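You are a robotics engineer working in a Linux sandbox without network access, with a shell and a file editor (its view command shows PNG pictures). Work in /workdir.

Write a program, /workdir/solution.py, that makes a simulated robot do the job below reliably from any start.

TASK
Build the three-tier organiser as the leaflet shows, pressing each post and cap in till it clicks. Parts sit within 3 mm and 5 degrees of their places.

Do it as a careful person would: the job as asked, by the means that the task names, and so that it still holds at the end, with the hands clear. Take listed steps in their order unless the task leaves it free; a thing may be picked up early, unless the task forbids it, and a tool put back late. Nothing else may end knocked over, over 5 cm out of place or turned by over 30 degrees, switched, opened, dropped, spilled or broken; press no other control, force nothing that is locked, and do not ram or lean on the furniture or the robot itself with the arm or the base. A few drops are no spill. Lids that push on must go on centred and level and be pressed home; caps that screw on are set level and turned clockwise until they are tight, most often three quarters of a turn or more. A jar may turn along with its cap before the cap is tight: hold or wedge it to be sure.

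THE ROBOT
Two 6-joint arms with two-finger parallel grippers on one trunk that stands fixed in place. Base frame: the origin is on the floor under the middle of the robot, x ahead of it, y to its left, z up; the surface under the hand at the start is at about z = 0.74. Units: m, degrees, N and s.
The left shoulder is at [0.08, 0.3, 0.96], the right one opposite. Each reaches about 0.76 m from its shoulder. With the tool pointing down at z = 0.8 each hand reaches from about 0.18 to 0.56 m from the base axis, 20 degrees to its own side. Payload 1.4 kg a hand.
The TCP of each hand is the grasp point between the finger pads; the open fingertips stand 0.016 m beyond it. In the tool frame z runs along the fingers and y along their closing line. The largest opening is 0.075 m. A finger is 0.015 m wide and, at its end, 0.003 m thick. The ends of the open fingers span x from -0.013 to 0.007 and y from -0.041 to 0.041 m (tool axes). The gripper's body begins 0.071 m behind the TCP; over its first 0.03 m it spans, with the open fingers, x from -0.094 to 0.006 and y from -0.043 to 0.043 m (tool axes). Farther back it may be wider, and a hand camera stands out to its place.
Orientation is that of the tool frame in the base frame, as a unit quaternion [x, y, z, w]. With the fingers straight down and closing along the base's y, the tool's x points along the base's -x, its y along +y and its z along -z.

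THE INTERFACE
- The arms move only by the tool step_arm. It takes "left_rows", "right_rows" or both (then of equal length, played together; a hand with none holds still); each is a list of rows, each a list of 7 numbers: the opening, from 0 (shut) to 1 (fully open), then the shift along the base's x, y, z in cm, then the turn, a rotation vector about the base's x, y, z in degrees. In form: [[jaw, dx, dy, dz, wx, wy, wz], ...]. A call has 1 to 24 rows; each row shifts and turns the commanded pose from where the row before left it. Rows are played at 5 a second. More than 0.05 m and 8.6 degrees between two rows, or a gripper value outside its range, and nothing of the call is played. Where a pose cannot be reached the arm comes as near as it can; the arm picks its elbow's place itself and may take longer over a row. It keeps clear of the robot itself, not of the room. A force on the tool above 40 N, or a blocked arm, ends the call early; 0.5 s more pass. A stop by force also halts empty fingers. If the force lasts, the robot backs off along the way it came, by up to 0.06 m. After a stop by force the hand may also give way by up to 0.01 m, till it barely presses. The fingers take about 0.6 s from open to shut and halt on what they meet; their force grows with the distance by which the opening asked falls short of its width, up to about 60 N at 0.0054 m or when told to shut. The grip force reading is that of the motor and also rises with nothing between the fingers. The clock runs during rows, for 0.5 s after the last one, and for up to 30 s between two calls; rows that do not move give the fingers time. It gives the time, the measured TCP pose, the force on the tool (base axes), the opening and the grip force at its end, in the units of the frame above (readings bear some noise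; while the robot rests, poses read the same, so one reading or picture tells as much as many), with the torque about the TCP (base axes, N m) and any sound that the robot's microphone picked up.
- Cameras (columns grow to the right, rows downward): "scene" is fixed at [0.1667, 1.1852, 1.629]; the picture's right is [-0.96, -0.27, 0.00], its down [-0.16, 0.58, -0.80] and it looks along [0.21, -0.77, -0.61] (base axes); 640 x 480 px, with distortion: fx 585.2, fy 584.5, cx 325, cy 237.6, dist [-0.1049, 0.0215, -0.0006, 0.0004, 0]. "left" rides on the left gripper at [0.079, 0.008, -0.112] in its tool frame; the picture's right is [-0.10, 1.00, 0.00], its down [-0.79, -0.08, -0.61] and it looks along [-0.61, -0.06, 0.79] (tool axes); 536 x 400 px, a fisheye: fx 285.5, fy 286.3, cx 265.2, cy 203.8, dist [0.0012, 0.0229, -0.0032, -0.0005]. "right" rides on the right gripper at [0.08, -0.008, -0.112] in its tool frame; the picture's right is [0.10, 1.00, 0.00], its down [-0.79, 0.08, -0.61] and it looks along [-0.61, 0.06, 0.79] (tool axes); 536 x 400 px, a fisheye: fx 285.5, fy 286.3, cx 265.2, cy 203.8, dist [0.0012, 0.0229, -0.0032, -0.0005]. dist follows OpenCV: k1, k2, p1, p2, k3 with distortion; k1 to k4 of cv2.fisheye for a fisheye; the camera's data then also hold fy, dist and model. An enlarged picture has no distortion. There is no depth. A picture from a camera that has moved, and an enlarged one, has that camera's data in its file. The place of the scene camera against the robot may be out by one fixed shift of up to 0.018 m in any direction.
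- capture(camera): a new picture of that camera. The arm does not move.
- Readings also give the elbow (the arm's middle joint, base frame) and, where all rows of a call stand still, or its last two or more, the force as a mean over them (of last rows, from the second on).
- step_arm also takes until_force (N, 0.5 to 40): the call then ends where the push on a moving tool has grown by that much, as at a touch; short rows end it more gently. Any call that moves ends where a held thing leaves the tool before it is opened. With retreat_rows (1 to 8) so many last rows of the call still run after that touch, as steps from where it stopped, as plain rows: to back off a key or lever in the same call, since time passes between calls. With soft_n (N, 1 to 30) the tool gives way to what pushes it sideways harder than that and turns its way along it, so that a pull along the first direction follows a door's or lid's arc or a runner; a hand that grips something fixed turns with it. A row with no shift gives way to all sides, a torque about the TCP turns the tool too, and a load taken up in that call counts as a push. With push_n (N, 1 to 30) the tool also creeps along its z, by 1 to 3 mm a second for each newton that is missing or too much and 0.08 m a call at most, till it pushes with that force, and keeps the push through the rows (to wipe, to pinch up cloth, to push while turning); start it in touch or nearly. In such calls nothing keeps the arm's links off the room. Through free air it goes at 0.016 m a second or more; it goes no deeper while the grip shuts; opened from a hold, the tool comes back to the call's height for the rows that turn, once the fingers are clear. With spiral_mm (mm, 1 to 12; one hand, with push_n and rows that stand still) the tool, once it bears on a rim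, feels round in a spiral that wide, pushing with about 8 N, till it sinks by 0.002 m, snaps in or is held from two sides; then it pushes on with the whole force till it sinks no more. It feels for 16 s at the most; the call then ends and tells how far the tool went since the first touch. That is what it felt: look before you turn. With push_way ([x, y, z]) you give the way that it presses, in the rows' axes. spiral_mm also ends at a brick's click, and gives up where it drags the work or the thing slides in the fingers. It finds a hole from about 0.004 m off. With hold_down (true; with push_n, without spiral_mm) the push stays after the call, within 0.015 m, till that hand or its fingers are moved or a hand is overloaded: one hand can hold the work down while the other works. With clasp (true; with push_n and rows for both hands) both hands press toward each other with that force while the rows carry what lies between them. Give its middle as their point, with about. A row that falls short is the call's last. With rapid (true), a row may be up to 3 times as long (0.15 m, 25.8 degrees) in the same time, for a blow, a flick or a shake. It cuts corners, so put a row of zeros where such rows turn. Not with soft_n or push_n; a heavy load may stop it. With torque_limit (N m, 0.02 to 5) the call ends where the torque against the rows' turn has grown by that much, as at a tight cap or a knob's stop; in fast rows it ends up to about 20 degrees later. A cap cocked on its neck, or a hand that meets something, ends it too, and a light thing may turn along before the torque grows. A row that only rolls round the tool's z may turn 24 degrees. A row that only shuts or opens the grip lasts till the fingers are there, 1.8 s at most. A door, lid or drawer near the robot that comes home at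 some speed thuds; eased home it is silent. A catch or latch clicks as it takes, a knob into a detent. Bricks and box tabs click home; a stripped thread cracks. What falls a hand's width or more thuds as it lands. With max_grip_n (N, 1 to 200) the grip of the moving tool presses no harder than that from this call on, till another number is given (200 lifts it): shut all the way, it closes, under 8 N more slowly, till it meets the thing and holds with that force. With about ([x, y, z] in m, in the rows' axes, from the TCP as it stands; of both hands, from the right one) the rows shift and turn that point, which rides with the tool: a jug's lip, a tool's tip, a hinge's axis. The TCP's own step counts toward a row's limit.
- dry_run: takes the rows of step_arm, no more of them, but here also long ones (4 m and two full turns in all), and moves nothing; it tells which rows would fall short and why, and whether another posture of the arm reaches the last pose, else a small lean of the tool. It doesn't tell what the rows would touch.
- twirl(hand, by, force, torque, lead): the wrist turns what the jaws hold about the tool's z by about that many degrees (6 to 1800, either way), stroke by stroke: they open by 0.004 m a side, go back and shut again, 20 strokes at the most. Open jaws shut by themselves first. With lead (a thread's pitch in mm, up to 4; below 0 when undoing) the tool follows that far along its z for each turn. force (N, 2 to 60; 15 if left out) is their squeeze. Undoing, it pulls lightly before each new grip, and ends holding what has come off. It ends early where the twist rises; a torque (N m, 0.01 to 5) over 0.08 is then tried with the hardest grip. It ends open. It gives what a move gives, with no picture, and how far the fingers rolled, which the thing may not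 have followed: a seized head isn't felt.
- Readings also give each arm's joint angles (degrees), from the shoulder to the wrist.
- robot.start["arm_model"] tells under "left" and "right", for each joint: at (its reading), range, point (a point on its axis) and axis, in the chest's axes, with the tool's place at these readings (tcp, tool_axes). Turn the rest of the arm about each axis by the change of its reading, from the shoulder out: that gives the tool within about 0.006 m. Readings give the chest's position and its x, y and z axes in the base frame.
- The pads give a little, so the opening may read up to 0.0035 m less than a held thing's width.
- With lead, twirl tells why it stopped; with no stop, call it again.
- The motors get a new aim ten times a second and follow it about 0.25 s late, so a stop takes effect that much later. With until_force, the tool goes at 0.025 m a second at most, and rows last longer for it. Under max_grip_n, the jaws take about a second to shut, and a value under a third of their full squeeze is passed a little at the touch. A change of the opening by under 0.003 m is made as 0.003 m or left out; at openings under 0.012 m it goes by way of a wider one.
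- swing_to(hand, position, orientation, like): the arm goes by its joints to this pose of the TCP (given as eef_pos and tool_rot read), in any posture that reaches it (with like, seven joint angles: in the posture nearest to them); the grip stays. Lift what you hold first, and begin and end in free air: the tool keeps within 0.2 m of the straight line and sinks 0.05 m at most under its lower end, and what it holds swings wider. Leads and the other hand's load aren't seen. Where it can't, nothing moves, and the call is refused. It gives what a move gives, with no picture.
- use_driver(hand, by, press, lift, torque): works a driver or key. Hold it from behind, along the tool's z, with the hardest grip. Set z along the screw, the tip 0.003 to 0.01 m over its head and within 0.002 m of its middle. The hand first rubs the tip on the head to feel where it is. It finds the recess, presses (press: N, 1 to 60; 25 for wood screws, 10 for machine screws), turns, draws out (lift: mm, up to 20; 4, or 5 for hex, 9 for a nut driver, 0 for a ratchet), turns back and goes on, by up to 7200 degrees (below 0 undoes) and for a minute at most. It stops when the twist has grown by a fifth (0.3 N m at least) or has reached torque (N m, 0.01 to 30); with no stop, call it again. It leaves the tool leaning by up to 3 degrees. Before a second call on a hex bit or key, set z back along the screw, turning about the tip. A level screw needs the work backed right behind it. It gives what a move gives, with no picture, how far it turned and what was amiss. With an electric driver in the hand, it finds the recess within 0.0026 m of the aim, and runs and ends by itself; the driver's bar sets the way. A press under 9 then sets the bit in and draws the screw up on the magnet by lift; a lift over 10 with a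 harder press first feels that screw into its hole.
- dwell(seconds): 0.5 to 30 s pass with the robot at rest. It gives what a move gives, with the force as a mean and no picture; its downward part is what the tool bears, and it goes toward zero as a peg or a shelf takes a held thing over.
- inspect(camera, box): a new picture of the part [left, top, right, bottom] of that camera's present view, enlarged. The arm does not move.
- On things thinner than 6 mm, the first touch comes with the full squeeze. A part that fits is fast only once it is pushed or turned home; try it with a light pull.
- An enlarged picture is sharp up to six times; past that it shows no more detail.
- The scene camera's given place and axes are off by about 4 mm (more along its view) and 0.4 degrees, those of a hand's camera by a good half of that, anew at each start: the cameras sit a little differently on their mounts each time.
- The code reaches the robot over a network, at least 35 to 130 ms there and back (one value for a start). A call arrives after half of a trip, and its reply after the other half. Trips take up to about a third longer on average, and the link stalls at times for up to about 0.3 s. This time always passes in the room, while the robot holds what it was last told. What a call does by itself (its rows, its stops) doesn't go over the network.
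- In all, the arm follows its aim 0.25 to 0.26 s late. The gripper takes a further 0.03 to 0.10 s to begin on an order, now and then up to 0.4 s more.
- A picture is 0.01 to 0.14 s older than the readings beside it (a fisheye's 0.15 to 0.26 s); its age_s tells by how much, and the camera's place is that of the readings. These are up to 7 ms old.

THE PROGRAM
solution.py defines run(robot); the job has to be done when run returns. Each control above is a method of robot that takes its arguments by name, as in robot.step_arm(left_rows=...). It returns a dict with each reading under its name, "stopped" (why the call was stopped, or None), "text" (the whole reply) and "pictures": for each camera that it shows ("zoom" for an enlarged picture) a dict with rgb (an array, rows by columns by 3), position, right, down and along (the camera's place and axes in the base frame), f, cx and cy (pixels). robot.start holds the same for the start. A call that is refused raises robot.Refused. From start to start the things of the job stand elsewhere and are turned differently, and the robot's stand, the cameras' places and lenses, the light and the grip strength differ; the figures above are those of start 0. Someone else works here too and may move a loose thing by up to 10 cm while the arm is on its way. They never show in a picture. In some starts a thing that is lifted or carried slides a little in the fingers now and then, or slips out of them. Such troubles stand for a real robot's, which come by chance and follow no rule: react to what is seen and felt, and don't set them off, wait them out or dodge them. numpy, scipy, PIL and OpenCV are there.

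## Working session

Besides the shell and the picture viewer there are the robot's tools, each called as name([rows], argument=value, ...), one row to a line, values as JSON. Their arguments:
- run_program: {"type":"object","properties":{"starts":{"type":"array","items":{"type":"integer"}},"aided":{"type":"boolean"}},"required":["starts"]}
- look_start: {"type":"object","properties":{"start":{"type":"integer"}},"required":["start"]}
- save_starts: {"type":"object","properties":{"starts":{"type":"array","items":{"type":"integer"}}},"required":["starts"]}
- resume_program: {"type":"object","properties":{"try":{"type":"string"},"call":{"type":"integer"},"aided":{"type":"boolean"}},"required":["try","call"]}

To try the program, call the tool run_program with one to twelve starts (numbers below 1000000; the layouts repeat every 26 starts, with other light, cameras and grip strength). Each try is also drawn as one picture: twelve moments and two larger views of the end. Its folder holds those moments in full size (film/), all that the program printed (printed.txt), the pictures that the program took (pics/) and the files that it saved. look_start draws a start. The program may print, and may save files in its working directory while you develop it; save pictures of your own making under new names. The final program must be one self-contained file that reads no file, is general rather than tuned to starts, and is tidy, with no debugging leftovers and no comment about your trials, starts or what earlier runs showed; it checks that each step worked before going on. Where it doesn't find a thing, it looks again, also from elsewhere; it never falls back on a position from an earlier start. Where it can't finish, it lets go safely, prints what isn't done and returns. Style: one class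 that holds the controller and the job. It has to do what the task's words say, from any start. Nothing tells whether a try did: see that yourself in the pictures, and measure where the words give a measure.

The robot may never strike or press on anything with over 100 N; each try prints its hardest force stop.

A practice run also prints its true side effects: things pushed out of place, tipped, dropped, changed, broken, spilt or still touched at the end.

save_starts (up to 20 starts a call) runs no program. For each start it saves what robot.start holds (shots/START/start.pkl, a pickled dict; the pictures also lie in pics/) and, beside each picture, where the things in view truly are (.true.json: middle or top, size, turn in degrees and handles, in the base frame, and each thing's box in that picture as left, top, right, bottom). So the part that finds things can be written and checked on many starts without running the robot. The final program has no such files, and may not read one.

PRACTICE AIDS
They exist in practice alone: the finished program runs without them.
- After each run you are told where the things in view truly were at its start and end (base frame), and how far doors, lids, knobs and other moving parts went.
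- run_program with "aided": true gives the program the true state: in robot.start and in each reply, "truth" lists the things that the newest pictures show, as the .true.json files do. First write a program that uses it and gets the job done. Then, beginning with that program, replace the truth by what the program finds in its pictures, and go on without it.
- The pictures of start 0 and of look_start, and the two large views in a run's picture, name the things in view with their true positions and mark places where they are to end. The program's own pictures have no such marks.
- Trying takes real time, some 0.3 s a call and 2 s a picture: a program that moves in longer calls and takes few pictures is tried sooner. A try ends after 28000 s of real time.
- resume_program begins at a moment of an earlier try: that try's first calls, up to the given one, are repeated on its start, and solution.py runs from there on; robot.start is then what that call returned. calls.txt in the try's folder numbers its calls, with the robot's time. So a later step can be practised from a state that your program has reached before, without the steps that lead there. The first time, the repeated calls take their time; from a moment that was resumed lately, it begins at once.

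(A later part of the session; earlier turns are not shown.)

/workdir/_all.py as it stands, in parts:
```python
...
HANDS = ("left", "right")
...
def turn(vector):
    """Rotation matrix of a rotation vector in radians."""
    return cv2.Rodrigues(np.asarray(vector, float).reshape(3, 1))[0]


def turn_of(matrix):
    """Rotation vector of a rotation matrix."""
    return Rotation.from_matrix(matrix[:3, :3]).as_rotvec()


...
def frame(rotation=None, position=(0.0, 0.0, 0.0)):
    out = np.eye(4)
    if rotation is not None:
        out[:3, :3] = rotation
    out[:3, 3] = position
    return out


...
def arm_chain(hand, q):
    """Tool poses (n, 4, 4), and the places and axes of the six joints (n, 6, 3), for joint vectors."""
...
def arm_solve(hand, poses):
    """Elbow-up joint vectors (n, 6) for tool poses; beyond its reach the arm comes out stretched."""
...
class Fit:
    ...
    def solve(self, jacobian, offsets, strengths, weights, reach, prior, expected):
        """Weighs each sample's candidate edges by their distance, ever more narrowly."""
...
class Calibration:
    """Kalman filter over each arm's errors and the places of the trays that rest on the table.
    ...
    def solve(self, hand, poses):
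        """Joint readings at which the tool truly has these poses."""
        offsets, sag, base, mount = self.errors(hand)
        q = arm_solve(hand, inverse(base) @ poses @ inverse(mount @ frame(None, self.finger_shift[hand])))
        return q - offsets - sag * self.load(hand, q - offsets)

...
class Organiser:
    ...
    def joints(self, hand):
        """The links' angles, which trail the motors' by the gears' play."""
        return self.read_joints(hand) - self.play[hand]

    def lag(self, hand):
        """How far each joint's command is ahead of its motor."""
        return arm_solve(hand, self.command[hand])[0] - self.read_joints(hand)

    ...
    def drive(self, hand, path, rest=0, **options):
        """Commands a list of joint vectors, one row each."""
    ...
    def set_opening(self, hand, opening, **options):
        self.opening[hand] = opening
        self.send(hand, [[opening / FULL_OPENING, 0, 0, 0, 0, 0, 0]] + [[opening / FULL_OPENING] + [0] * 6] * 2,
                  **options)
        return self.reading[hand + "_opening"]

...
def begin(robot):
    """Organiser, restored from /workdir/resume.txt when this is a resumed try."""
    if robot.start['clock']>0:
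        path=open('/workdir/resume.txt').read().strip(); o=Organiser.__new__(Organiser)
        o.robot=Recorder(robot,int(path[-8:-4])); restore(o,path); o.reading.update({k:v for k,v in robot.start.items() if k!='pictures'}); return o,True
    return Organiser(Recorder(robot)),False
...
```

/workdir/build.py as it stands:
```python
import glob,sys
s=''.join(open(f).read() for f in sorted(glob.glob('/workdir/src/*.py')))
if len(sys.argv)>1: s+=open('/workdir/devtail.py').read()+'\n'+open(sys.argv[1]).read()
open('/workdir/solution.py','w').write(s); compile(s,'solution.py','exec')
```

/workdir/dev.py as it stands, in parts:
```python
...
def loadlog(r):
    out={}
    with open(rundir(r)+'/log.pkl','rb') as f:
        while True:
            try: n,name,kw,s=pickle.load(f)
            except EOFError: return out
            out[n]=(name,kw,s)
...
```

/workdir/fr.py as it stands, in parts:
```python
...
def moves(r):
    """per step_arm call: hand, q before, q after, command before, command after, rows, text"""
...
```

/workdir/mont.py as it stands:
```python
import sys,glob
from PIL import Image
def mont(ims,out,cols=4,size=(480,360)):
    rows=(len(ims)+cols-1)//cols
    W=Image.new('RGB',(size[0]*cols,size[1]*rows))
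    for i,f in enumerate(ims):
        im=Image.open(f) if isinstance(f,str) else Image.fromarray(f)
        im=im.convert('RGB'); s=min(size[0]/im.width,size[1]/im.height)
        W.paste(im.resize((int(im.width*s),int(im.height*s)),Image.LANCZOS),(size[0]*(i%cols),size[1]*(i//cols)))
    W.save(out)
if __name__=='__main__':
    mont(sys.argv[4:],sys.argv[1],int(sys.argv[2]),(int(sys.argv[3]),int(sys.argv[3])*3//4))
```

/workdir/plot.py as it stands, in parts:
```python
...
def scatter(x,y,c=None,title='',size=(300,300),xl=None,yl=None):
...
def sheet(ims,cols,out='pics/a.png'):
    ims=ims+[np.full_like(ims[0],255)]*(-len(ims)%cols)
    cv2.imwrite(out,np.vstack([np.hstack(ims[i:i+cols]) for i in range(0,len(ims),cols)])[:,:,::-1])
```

View /workdir/pics/a.png

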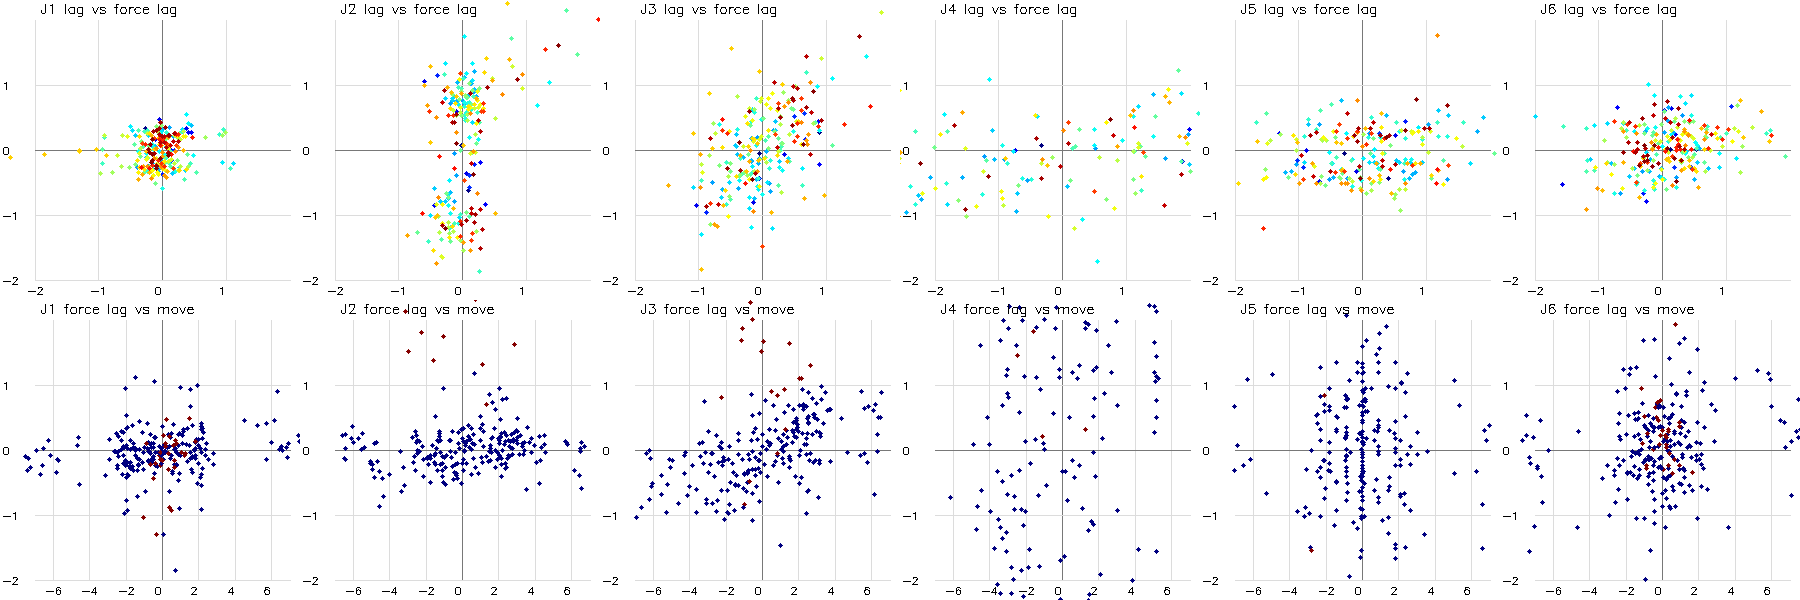

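```bash
cd /workdir && cat > fr3.py <<'EOF'
from fr import *
r=int(sys.argv[1]); M=moves(r); a,b=int(sys.argv[2]),int(sys.argv[3])
f=lambda v:' '.join(f'{x:5.2f}' for x in v)
for x in M:
    if a<=x['n']<=b: print(x['n'],len(x['path'])-1,'dc',f(x['c1']-x['c0']),'| dq',f(x['q1']-x['q0']),'| lag',f(x['c1']-x['q1']))
EOF
python3 fr3.py 15 299 318; python3 fr3.py 15 480 491
```

```text
299 10 dc 15.26  4.13 -9.44  5.29 -1.50  3.42 | dq 14.98  2.20 -8.98  5.30 -0.89  2.77 | lag -0.07  1.08 -1.02  0.92 -0.42  0.14
302 4 dc -1.18  2.72  1.85 -4.30 -0.60 -1.16 | dq -0.93  3.40  0.05 -2.63 -0.48 -0.64 | lag -0.32  0.40  0.79 -0.75 -0.53 -0.38
303 2 dc  0.72 -2.03  1.24 -1.16 -0.12  0.00 | dq  0.19 -0.28  1.95 -1.66 -0.19 -0.11 | lag  0.21 -1.34  0.08 -0.24 -0.46 -0.27
304 2 dc  0.28 -0.46 -1.83  1.71  0.00 -0.00 | dq  0.41 -0.67 -1.29  1.05 -0.01 -0.09 | lag  0.08 -1.13 -0.46  0.42 -0.45 -0.18
305 2 dc -0.87  1.81  1.12 -1.21  0.65  0.61 | dq -0.44  0.05  0.38 -0.68  0.07  0.17 | lag -0.35  0.62  0.28 -0.10  0.14  0.25
306 2 dc -0.03  0.21  0.20  0.71  0.15 -0.00 | dq -0.21  0.06  0.17  0.07  0.00 -0.01 | lag -0.17  0.77  0.31  0.53  0.28  0.27
307 2 dc  0.77  0.15  0.00  0.11  0.27  0.00 | dq  0.39  0.28  0.14  0.40  0.21  0.08 | lag  0.21  0.64  0.17  0.24  0.35  0.18
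308 2 dc  0.13 -1.96 -0.76 -0.67  0.00 -0.00 | dq  0.14  0.02 -0.46 -0.01  0.13  0.03 | lag  0.20 -1.34 -0.13 -0.41  0.22  0.16
311 1 dc -0.78  2.30  0.60 -0.61 -0.93  0.00 | dq -0.28  0.25  0.07 -0.63 -0.51 -0.08 | lag -0.29  0.71  0.41 -0.39 -0.21  0.24
312 1 dc -0.18  0.39  0.24 -0.32  0.82 -0.88 | dq -0.31  0.39  0.62 -0.50  0.40 -0.31 | lag -0.17  0.71  0.04 -0.22  0.20 -0.33
313 1 dc  0.77  0.33 -0.42 -0.28 -0.82  0.00 | dq  0.34  0.36  0.03 -0.43 -0.32 -0.05 | lag  0.26  0.68 -0.41 -0.08 -0.30 -0.28
314 2 dc  0.06  0.15 -0.33 -0.11 -0.09 -0.00 | dq  0.11  0.19 -0.12  0.02 -0.00  0.01 | lag  0.21  0.64 -0.62 -0.21 -0.38 -0.29
315 2 dc -0.77 -2.24 -0.10 -0.25 -0.20  0.00 | dq -0.25 -0.05 -0.63 -0.17 -0.08 -0.16 | lag -0.31 -1.55 -0.09 -0.28 -0.51 -0.13
316 2 dc -0.14 -0.05  0.68  0.00  0.00 -0.00 | dq -0.13 -0.41  0.16 -0.09 -0.03  0.08 | lag -0.31 -1.18  0.43 -0.19 -0.48 -0.21
317 7 dc  0.00  4.11  0.87 -2.31  0.00  0.00 | dq -0.04  1.74  1.12 -2.03 -0.08 -0.05 | lag -0.27  1.19  0.18 -0.46 -0.40 -0.16
318 4 dc  0.49  0.25 -0.11 -2.53  4.04  0.30 | dq  0.22  0.03  0.01 -0.26  0.39  0.32 | lag  0.00  1.41  0.05 -2.73  3.25 -0.18
480 24 dc 43.10 64.81 -56.03 -16.56 -34.55 -15.50 | dq 42.90 63.42 -55.19 -16.09 -34.31 -14.91 | lag  0.31  0.61 -0.62  0.09 -0.72 -0.30
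481 4 dc  3.13  4.68 -4.06 -1.17 -2.53 -1.09 | dq  2.95  4.01 -2.70 -1.95 -2.39 -1.24 | lag  0.49  1.27 -1.98  0.86 -0.85 -0.16
483 4 dc  0.24 -1.49  5.96 -4.65 -0.39  0.76 | dq  0.27 -0.01  4.69 -3.86 -0.41 -0.04 | lag  0.47 -0.21 -0.71  0.07 -0.84  0.65
485 2 dc -0.95  1.83  0.40 -1.27 -0.21  0.37 | dq -0.44  1.09 -0.20 -1.14 -0.39  0.57 | lag -0.04  0.53 -0.11 -0.06 -0.65  0.45
486 1 dc -0.00  0.37  0.87 -1.20  0.00 -0.00 | dq -0.00  0.31  0.32 -0.73  0.00 -0.00 | lag -0.04  0.59  0.44 -0.53 -0.65  0.45
487 1 dc -0.00  0.47  1.11 -1.65  0.98 -0.87 | dq -0.03  0.74  1.04 -1.96  0.09 -0.34 | lag -0.01  0.32  0.51 -0.22  0.23 -0.09
488 1 dc  0.86  0.18  0.66 -0.84  0.23  0.00 | dq  0.43 -0.01  1.33 -1.14  0.21  0.04 | lag  0.42  0.51 -0.16  0.08  0.25 -0.12
489 2 dc -0.85  0.64 -2.38 -0.11 -0.00  0.00 | dq -0.35  0.65 -1.87 -0.24 -0.01 -0.17 | lag -0.07  0.50 -0.67  0.20  0.26  0.04
490 3 dc  0.00  0.00  0.00  0.00  0.00  0.00 | dq -0.00  0.14 -0.43  0.10 -0.00 -0.00 | lag -0.07  0.36 -0.24  0.11  0.27  0.04
491 8 dc  0.03 -4.54 -6.35  8.96 -0.01 -0.00 | dq -0.01 -2.94 -5.20  7.87  0.02  0.11 | lag -0.03 -1.23 -1.39  1.20  0.24 -0.07
```

```bash
cd /workdir && cat > x/e.py <<'EOF'
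def run(robot):
    o,_=begin(robot); h='right'
    o.set_opening(h,0.03)
    q=np.array([0,55,55,55,70,-40.])
    o.drive(h,np.linspace(o.joints(h),q,12)[1:],rest=2)
    for j in (2,1,3,0):
        for d in [0.15]*14+[-0.15]*22+[0.15]*8:
            q=q+d*np.eye(6)[j]; o.drive(h,[q])
    for k in range(6):
        q=q+np.array([0,1,1,-2,0,0])*(1 if k<3 else -1); o.drive(h,[q])
        for i in range(3): o.drive(h,[q])
EOF
python3 build.py x/e.py
```

```text
(no output)
```

run_program(starts=[1])

```text
start 1: the program ran to its end; ended at 168 s after 202 calls; force stops 0; side effects: none; picture: runs/019_start1/film.png
truly, at the start (base frame, m): small cream tray middle [0.527, 0.002, 0.759], turned 177.0 degrees; small green tray middle [0.533, 0.299, 0.755], turned 68.0 degrees; small blue tray middle [0.551, -0.377, 0.755], turned -89.0 degrees; long post middle [0.282, 0.243, 0.8], turned -87.0 degrees; long post middle [0.284, 0.195, 0.8], turned -87.0 degrees; long post middle [0.286, 0.147, 0.8], turned -87.0 degrees; long post middle [0.288, 0.099, 0.8], turned -87.0 degrees; short post middle [0.606, -0.217, 0.75], turned 78.0 degrees; short post middle [0.406, -0.496, 0.75], turned 143.0 degrees; short post middle [0.271, -0.264, 0.75], turned 64.0 degrees; short post middle [0.353, -0.148, 0.75], turned -144.0 degrees; post cap middle [0.391, 0.1, 0.753], turned -104.0 degrees; post cap middle [0.347, 0.319, 0.753], turned -162.0 degrees; post cap middle [0.392, -0.4, 0.753], turned 167.0 degrees; post cap middle [0.503, -0.22, 0.753], turned -2.0 degrees; post holder middle [0.33, -0.37, 0.75], turned -90.0 degrees
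truly, at the end (base frame, m): small cream tray middle [0.527, 0.002, 0.759], turned 177.0 degrees; small green tray middle [0.533, 0.299, 0.755], turned 68.0 degrees; small blue tray middle [0.551, -0.377, 0.755], turned -89.0 degrees; long post middle [0.282, 0.243, 0.8], turned -87.0 degrees; long post middle [0.284, 0.195, 0.8], turned -87.0 degrees; long post middle [0.286, 0.147, 0.8], turned -87.0 degrees; long post middle [0.288, 0.099, 0.8], turned -87.0 degrees; short post middle [0.606, -0.217, 0.75], turned 78.0 degrees; short post middle [0.406, -0.496, 0.75], turned 143.0 degrees; short post middle [0.271, -0.264, 0.75], turned 64.0 degrees; short post middle [0.353, -0.148, 0.75], turned -144.0 degrees; post cap middle [0.391, 0.1, 0.753], turned -104.0 degrees; post cap middle [0.347, 0.319, 0.753], turned -162.0 degrees; post cap middle [0.392, -0.4, 0.753], turned 167.0 degrees; post cap middle [0.503, -0.22, 0.753], turned -2.0 degrees; post holder middle [0.33, -0.37, 0.75], turned -90.0 degrees
```

```bash
cd /workdir && cat > fr4.py <<'EOF'
from fr import *
from plot import *
M=moves(int(sys.argv[1]))[2:]; ims=[]
for k,j in enumerate((2,1,3,0)):
    m=M[44*k:44*k+44]; c=np.array([x['c1'] for x in m]); q=np.array([x['q1'] for x in m])
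    ims.append(scatter(c[:,j]-c[0,j],q[:,j]-c[0,j],np.arange(44),f'J{j+1}',(420,420),(-2,2.5),(-2,2.5)))
    print(j,np.ptp(q,axis=0))
sheet(ims,4)
EOF
python3 fr4.py 19; python3 fr3.py 19 179 210
```

```text
2 [0.31 0.35 3.25 1.72 0.52 0.32]
1 [0.27 1.43 1.46 1.07 0.14 0.21]
3 [0.27 0.43 1.12 2.89 0.12 0.19]
0 [2.61 0.34 1.25 1.31 0.03 0.3 ]
179 1 dc  0.00  1.00  1.00 -2.00  0.00  0.00 | dq -0.01  0.15  0.60 -1.65 -0.00 -0.01 | lag  0.29  0.85  0.60 -0.64 -0.10 -0.01
180 1 dc  0.00  0.00  0.00  0.00  0.00  0.00 | dq  0.03 -0.01  0.29 -0.09  0.01  0.03 | lag  0.25  0.86  0.31 -0.55 -0.11 -0.05
181 1 dc  0.00  0.00  0.00  0.00  0.00  0.00 | dq  0.01  0.00  0.02 -0.03  0.00  0.01 | lag  0.24  0.85  0.29 -0.52 -0.12 -0.06
182 1 dc  0.00  0.00  0.00  0.00  0.00  0.00 | dq  0.00  0.00  0.02 -0.02  0.00  0.00 | lag  0.24  0.85  0.27 -0.50 -0.12 -0.06
183 1 dc  0.00  1.00  1.00 -2.00  0.00  0.00 | dq -0.04  1.30  0.51 -1.60 -0.01 -0.05 | lag  0.29  0.55  0.76 -0.90 -0.10 -0.01
184 1 dc  0.00  0.00  0.00  0.00  0.00  0.00 | dq  0.01 -0.03  0.08 -0.05  0.00  0.01 | lag  0.28  0.58  0.68 -0.85 -0.11 -0.02
185 1 dc  0.00  0.00  0.00  0.00  0.00  0.00 | dq -0.00  0.04 -0.05  0.05 -0.03 -0.10 | lag  0.28  0.54  0.73 -0.90 -0.08  0.08
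186 1 dc  0.00  0.00  0.00  0.00  0.00  0.00 | dq -0.00 -0.03  0.06 -0.03 -0.00 -0.00 | lag  0.28  0.57  0.67 -0.87 -0.08  0.08
187 1 dc  0.00  1.00  1.00 -2.00  0.00  0.00 | dq  0.07  0.81  1.23 -2.26  0.02  0.17 | lag  0.21  0.76  0.44 -0.61 -0.10 -0.09
188 1 dc  0.00  0.00  0.00  0.00  0.00  0.00 | dq -0.02 -0.06  0.28 -0.11 -0.00 -0.12 | lag  0.22  0.82  0.17 -0.50 -0.09  0.02
189 1 dc  0.00  0.00  0.00  0.00  0.00  0.00 | dq  0.01  0.13 -0.24  0.20  0.00  0.01 | lag  0.21  0.69  0.40 -0.70 -0.10  0.01
190 1 dc  0.00  0.00  0.00  0.00  0.00  0.00 | dq -0.00 -0.03  0.06 -0.03 -0.00 -0.00 | lag  0.21  0.72  0.35 -0.67 -0.10  0.01
191 1 dc -0.00 -1.00 -1.00  2.00  0.00  0.00 | dq -0.00  0.04 -1.15  1.61 -0.00 -0.00 | lag  0.21 -0.32  0.50 -0.28 -0.10  0.01
192 1 dc  0.00  0.00  0.00  0.00  0.00  0.00 | dq -0.01 -0.01  0.11 -0.09 -0.00 -0.01 | lag  0.22 -0.31  0.39 -0.19 -0.09  0.02
193 1 dc  0.00  0.00  0.00  0.00  0.00  0.00 | dq  0.01 -0.00  0.00 -0.01  0.00  0.01 | lag  0.21 -0.31  0.39 -0.18 -0.10  0.01
194 1 dc  0.00  0.00  0.00  0.00  0.00  0.00 | dq  0.00  0.00  0.00  0.00  0.00  0.00 | lag  0.21 -0.31  0.39 -0.18 -0.10  0.01
195 1 dc -0.00 -1.00 -1.00  2.00  0.00  0.00 | dq  0.03 -0.18 -0.15  1.42  0.01  0.03 | lag  0.18 -1.13 -0.46  0.40 -0.11 -0.02
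196 1 dc  0.00  0.00  0.00  0.00  0.00  0.00 | dq  0.00  0.04 -0.05  0.01  0.00  0.00 | lag  0.18 -1.17 -0.41  0.39 -0.11 -0.02
197 1 dc  0.00  0.00  0.00  0.00  0.00  0.00 | dq  0.00 -0.01 -0.01  0.02  0.00  0.00 | lag  0.18 -1.16 -0.40  0.37 -0.11 -0.02
198 1 dc  0.00  0.00  0.00  0.00  0.00  0.00 | dq  0.01  0.02 -0.07  0.04  0.00  0.01 | lag  0.17 -1.19 -0.33  0.33 -0.11 -0.03
199 1 dc -0.00 -1.00 -1.00  2.00  0.00  0.00 | dq -0.01 -0.56 -1.45  2.21 -0.00 -0.01 | lag  0.18 -1.63  0.12  0.12 -0.10 -0.02
200 1 dc  0.00  0.00  0.00  0.00  0.00  0.00 | dq  0.02 -0.30  0.48 -0.45 -0.02 -0.08 | lag  0.16 -1.33 -0.36  0.57 -0.09  0.06
201 1 dc  0.00  0.00  0.00  0.00  0.00  0.00 | dq  0.03 -0.01 -0.00  0.00  0.01  0.03 | lag  0.12 -1.32 -0.36  0.57 -0.09  0.02
202 1 dc  0.00  0.00  0.00  0.00  0.00  0.00 | dq  0.00  0.13 -0.28  0.25  0.00  0.00 | lag  0.12 -1.45 -0.08  0.32 -0.09  0.02
```

View /workdir/pics/a.png

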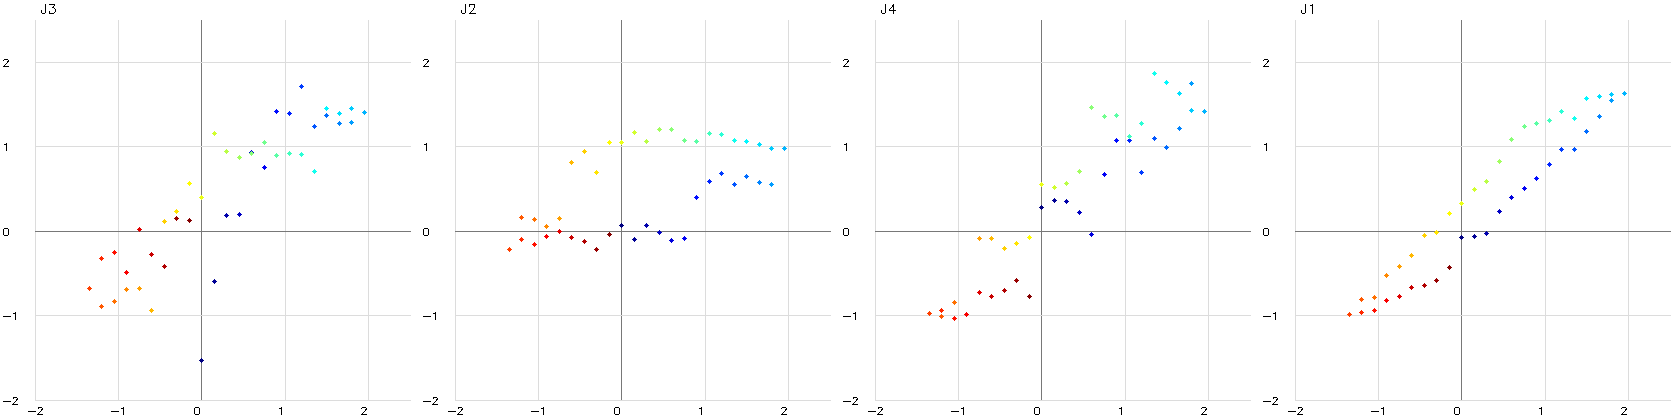

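```bash
cd /workdir && python3 - <<'EOF'
from fr import *
log=loadlog(19); h='right'
for n in list(range(135,160))+list(range(199,203)):
    s=log[n][2]; q=np.delete(s[h+'_joint angles'],2); T=arm_chain(h,q)[0][0]
    R=Rotation.from_quat(s[h+'_tool_rot']).as_matrix()
    print(n,q,'pos',np.array(s[h+'_eef_pos'])*1000,'fk-read',(T[:3,3]-s[h+'_eef_pos'])*1000,np.degrees(turn_of(T[:3,:3]@R.T)), s[h+'_elbow'])
EOF
```

```text
135 [  0.1  55.   55.5  54.4  70.1 -39.9] pos [ 576.5 -269.3  841. ] fk-read [0.13 0.27 0.34] [0.1  0.03 0.06] [0.2959, -0.3001, 1.1109]
136 [  0.1  55.   55.2  54.8  70.1 -40.1] pos [ 576.6 -269.3  842.5] fk-read [-0.14  0.16  0.09] [-0.02  0.07 -0.03] [0.2959, -0.3001, 1.1109]
137 [  0.1  55.   55.2  54.8  70.1 -40.1] pos [ 576.6 -268.9  842.2] fk-read [-0.14 -0.24  0.39] [-0.02  0.07 -0.03] [0.2959, -0.299, 1.111]
138 [  0.4  55.   55.2  54.8  70.1 -40. ] pos [ 576.4 -266.5  842.4] fk-read [-0.16  0.12  0.19] [0.06 0.02 0.06] [0.2958, -0.2979, 1.111]
139 [  0.6  55.   55.2  54.8  70.1 -39.9] pos [ 576.4 -265.   842.5] fk-read [-0.33  0.47  0.1 ] [-0.01  0.04  0.01] [0.2958, -0.2979, 1.111]
140 [  0.7  55.1  55.2  54.8  70.1 -40. ] pos [ 576.2 -264.1  841.9] fk-read [-0.35  0.42 -0.17] [ 0.01  0.14 -0.01] [0.2959, -0.2969, 1.1111]
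141 [  0.8  55.1  55.1  54.8  70.1 -40. ] pos [ 576.1 -263.   842.2] fk-read [0.16 0.22 0.02] [ 0.05 -0.07  0.08] [0.2959, -0.2969, 1.1111]
142 [  0.9  55.1  55.   54.8  70.1 -40. ] pos [ 576.5 -261.5  842.8] fk-read [ 0.16 -0.37 -0.1 ] [ 0.04 -0.02 -0.06] [0.2961, -0.2961, 1.111]
143 [  1.1  55.1  54.6  55.   70.1 -40. ] pos [ 577.5 -259.9  844.5] fk-read [ 0.05 -0.15  0.06] [ 0.03 -0.07 -0.1 ] [0.2962, -0.2949, 1.111]
144 [  1.1  55.1  54.7  54.9  70.1 -40. ] pos [ 577.6 -259.9  844.6] fk-read [-0.09 -0.15 -0.48] [0.07 0.07 0.04] [0.2962, -0.2949, 1.111]
145 [  1.3  55.1  54.6  55.2  70.1 -40. ] pos [ 576.4 -258.   844.6] fk-read [ 0.17 -0.26 -0.14] [ 0.02 -0.1  -0.05] [0.2962, -0.2949, 1.111]
146 [  1.5  55.1  54.6  55.2  70.1 -40. ] pos [ 576.3 -256.4  845. ] fk-read [ 0.12 -0.06 -0.54] [ 0.01  0.05 -0.08] [0.2959, -0.2941, 1.1109]
147 [  1.7  55.1  54.6  55.2  70.1 -40. ] pos [ 576.3 -254.7  844.7] fk-read [-0.03  0.05 -0.24] [-0.01  0.07  0.08] [0.296, -0.293, 1.1111]
148 [  1.8  55.   55.   55.1  70.1 -40. ] pos [ 575.1 -254.   843.3] fk-read [-0.16  0.21  0.12] [-0.05 -0.1  -0.11] [0.296, -0.293, 1.1111]
149 [  1.8  55.1  55.   55.1  70.1 -40. ] pos [ 575.1 -254.1  843. ] fk-read [-0.36  0.3  -0.45] [-0.06  0.   -0.11] [0.296, -0.293, 1.1111]
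150 [  1.8  55.1  55.   55.2  70.1 -40. ] pos [ 574.8 -254.3  842.9] fk-read [-0.48  0.49 -0.4 ] [0.04 0.11 0.05] [0.296, -0.293, 1.1111]
151 [  1.7  55.1  55.   55.2  70.1 -40. ] pos [ 574.7 -254.5  843. ] fk-read [-0.3  -0.21 -0.5 ] [ 0.04  0.11 -0.05] [0.296, -0.293, 1.1111]
152 [  1.5  55.1  54.8  55.2  70.1 -40. ] pos [ 575.6 -256.6  843.9] fk-read [-0.11  0.12 -0.42] [ 0.07  0.03 -0.01] [0.296, -0.294, 1.1109]
153 [  1.6  55.1  54.8  55.2  70.1 -40. ] pos [ 575.4 -255.9  843.8] fk-read [ 0.01  0.32 -0.32] [-0.02  0.   -0.03] [0.2958, -0.293, 1.1109]
154 [  1.4  55.1  54.8  55.3  70.1 -39.9] pos [ 575.2 -256.8  843.5] fk-read [-0.11 -0.54 -0.07] [-0.02  0.09 -0.07] [0.296, -0.294, 1.1112]
155 [  1.4  55.1  54.8  55.3  70.1 -39.9] pos [ 575.2 -257.1  843.6] fk-read [-0.11 -0.24 -0.17] [-0.02  0.09 -0.07] [0.296, -0.294, 1.1112]
156 [  1.4  55.1  54.8  55.3  70.1 -39.8] pos [ 575.2 -257.4  844.1] fk-read [-0.16  0.12 -0.66] [-0.02  0.11 -0.06] [0.296, -0.294, 1.1112]
157 [  1.2  55.1  54.8  55.2  70.1 -39.9] pos [ 575.4 -258.8  844. ] fk-read [ 0.26 -0.33 -0.52] [ 0.04  0.   -0.04] [0.2958, -0.2949, 1.111]
158 [  1.   55.1  54.8  55.3  70.1 -39.9] pos [ 575.6 -261.2  843.7] fk-read [-0.22  0.27 -0.27] [-0.02  0.14  0.06] [0.2961, -0.296, 1.1111]
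159 [  0.8  55.   54.8  55.2  70.1 -39.9] pos [ 575.8 -263.3  843.7] fk-read [0.33 0.58 0.65] [-0.05 -0.09  0.07] [0.296, -0.2968, 1.111]
199 [ -0.2  56.5  55.2  54.7  70.1 -40. ] pos [ 574.2 -271.6  830. ] fk-read [-0.46 -0.18 -0.32] [-0.01  0.05  0.04] [0.2999, -0.301, 1.1061]
200 [ -0.1  56.4  55.1  54.6  70.1 -40. ] pos [ 574.5 -271.4  830.5] fk-read [0.32 0.51 0.56] [-0.01 -0.22 -0.01] [0.2999, -0.301, 1.1061]
201 [ -0.1  56.4  55.1  54.6  70.1 -40. ] pos [ 574.5 -271.1  830.6] fk-read [0.32 0.21 0.46] [-0.01 -0.22 -0.01] [0.2999, -0.301, 1.1061]
202 [ -0.1  56.4  55.1  54.7  70.1 -40. ] pos [ 574.5 -271.1  830.7] fk-read [-0.1   0.21  0.32] [0.05 0.03 0.02] [0.2999, -0.301, 1.1061]
```

```bash
cd /workdir && cat > fr5.py <<'EOF'
from dev import *
def fused(s,h):
    q=np.delete(s[h+'_joint angles'],2); T,pl,a=arm_chain(h,q)
    J=np.radians(np.cross(a[0],T[0,:3,3]-pl[0])).T
    return q+J.T@np.linalg.solve(J@J.T+(0.00015/0.03)**2*np.eye(3),s[h+'_eef_pos']-T[0,:3,3])
def series(r,h):
    log=loadlog(r); s0=log[min(log)][2]; out=[]
    cmd=frame(Rotation.from_quat(s0[h+'_tool_rot']).as_matrix(),s0[h+'_eef_pos'])
    for n,(name,kw,s) in log.items():
        if name=='step_arm' and h+'_rows' in kw:
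            for row in kw[h+'_rows']: cmd=frame(turn(np.radians(row[4:]))@cmd[:3,:3],cmd[:3,3]+np.array(row[1:4])/100)
            out.append((n,cmd,fused(s,h)))
    return np.array([o[0] for o in out]),np.array([o[1] for o in out]),np.array([o[2] for o in out])
if __name__=='__main__':
    from plot import *
    n,C,Q=series(19,'right'); c=arm_solve('right',C); ims=[]
    for j in (1,2,3):
        im=scatter(np.r_[n[2:],n[2:]],np.r_[c[2:,j],Q[2:,j]]-55,np.r_[n[2:]*0,n[2:]*0+1],f'J{j+1}',(1500,260),None,(-2,2.3)); ims.append(im)
    ims.append(scatter(np.r_[n[2:],n[2:]],np.r_[(C[2:,0,3]*1000)%1,(C[2:,2,3]*1000)%1],np.r_[n[2:]*0,n[2:]*0+1],'frac x, z',(1500,200)))
    sheet(ims,1)
EOF
python3 fr5.py
```

```text
(no output)
```

View /workdir/pics/a.png

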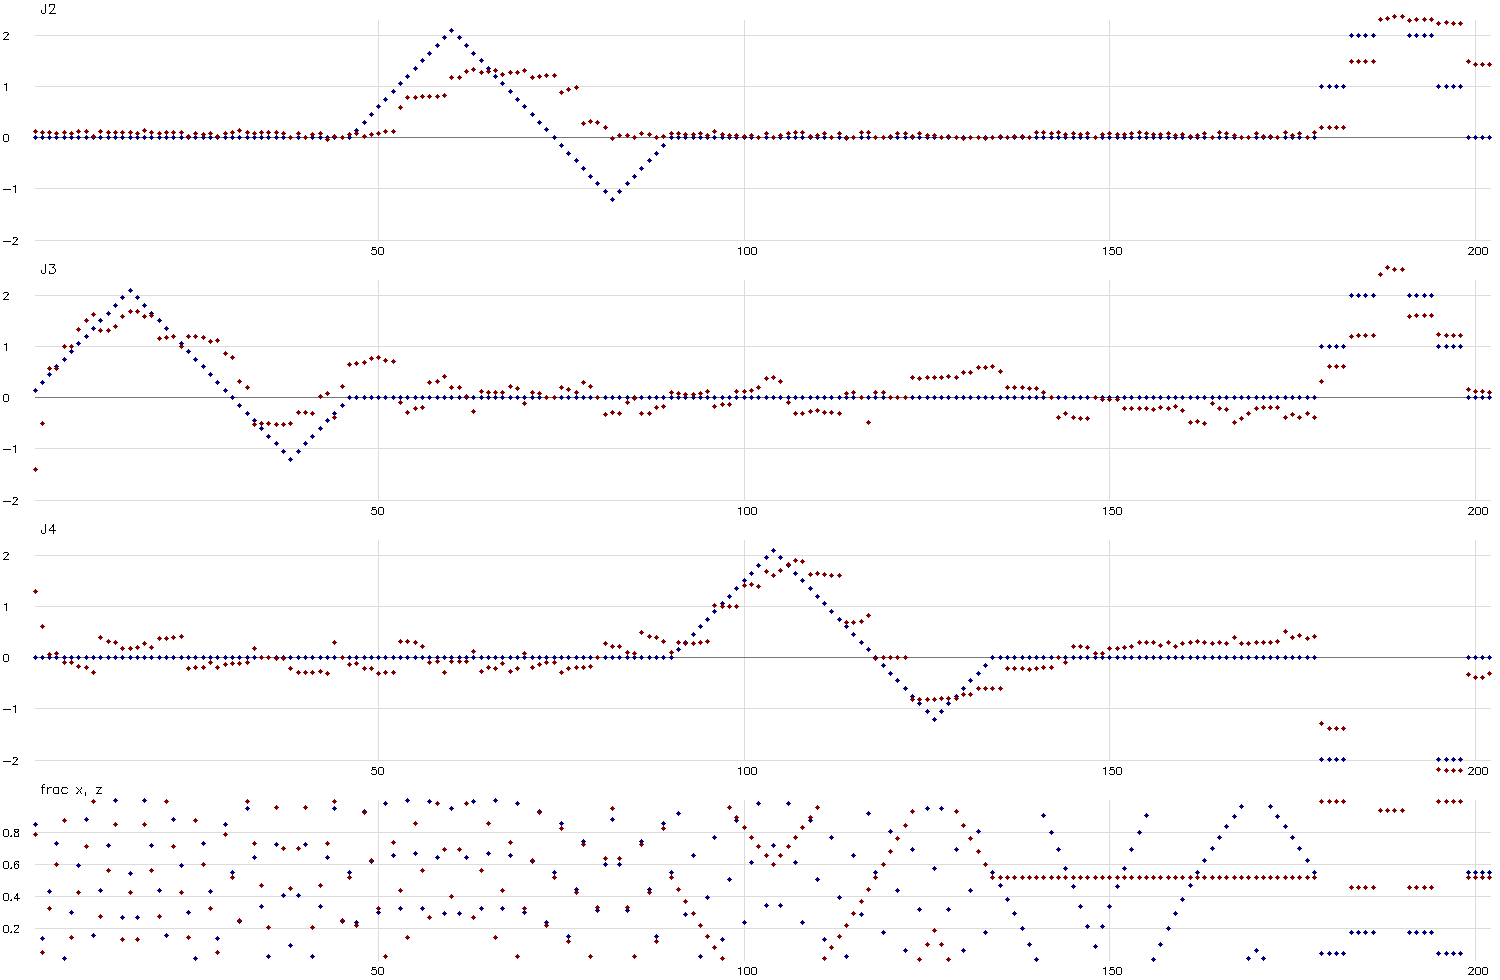

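```bash
cd /workdir && cat > fr6.py <<'EOF'
from fr5 import *
from plot import *
ims=[]
for r in map(int,sys.argv[1:]):
  log=loadlog(r)
  for h in HANDS:
    n,C,Q=series(r,h); c=arm_solve(h,C); lag=(c-Q)[1:]; d=np.diff(Q,axis=0); dc=np.diff(c,axis=0); F=np.array([log[i][2][h+'_force'][2] for i in n[1:]]); Q=Q[1:]
    load=Calibration.load(h,Q); line=f'{r} {h} '
    for j in range(6):
        ok=(np.abs(d[:,j])>0.15)&(np.abs(d[:,j])<6)&(F<4)&(d[:,j]*dc[:,j]>0)&(np.abs(lag[:,j])<2.2); s=np.sign(d[ok,j])
        A=np.column_stack([np.ones(ok.sum()),s]); p=np.linalg.lstsq(A,lag[ok,j],rcond=None)[0]
        line+=f'J{j+1} {p[0]:5.2f}±{p[1]:.2f} ({np.std(A@p-lag[ok,j]):.2f}) '
        if j in(1,2,3): ims.append(scatter(load[ok,j],lag[ok,j],s,f'{r} {h} J{j+1} vs load',(300,300),None,(-2,2)))
    print(line)
sheet(ims,6)
EOF
python3 fr6.py 15 14 13
```

```text
15 left J1 -0.03±0.24 (0.12) J2 -0.09±0.90 (0.37) J3 -0.05±0.32 (0.43) J4 -0.08±0.29 (0.38) J5 -0.02±0.29 (0.29) J6  0.03±0.31 (0.27) 
15 right J1 -0.04±0.28 (0.17) J2  0.00±0.83 (0.39) J3 -0.62±0.38 (0.43) J4  0.37±0.40 (0.44) J5 -0.09±0.44 (0.21) J6 -0.00±0.29 (0.28) 
14 left J1 -0.06±0.22 (0.08) J2  0.12±0.74 (0.26) J3 -0.45±0.29 (0.30) J4  0.15±0.38 (0.27) J5 -0.04±0.24 (0.15) J6 -0.16±0.36 (0.10) 
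14 right J1  0.06±0.26 (0.12) J2 -0.11±0.97 (0.30) J3 -0.29±0.55 (0.32) J4 -0.23±0.35 (0.25) J5 -0.04±0.48 (0.18) J6 -0.03±0.39 (0.14) 
13 left J1 -0.01±0.26 (0.22) J2  0.97±0.93 (0.28) J3  0.09±0.26 (0.39) J4 -0.97±0.31 (0.32) J5 -0.10±0.43 (0.63) J6 -0.25±0.08 (0.47) 
numpy/_core/_methods.py:222: RuntimeWarning: Degrees of freedom <= 0 for slice
  ret = _var(a, axis=axis, dtype=dtype, out=out, ddof=ddof,
numpy/_core/_methods.py:180: RuntimeWarning: invalid value encountered in divide
  arrmean = um.true_divide(arrmean, div, out=arrmean,
numpy/_core/_methods.py:214: RuntimeWarning: invalid value encountered in scalar divide
  ret = ret.dtype.type(ret / rcount)
Traceback (most recent call last):
  File "/workdir/fr6.py", line 13, in <module>
    if j in(1,2,3): ims.append(scatter(load[ok,j],lag[ok,j],s,f'{r} {h} J{j+1} vs load',(300,300),None,(-2,2)))
                               ~~~~~~~^^^^^^^^^^^^^^^^^^^^^^^^^^^^^^^^^^^^^^^^^^^^^^^^^^^^^^^^^^^^^^^^^^^^^^^^
  File "/workdir/plot.py", line 4, in scatter
    xl=xl or (x.min()-1e-9,x.max()+1e-9); yl=yl or (y.min()-1e-9,y.max()+1e-9)
              ~~~~~^^
ValueError: zero-size array to reduction operation minimum which has no identity
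```

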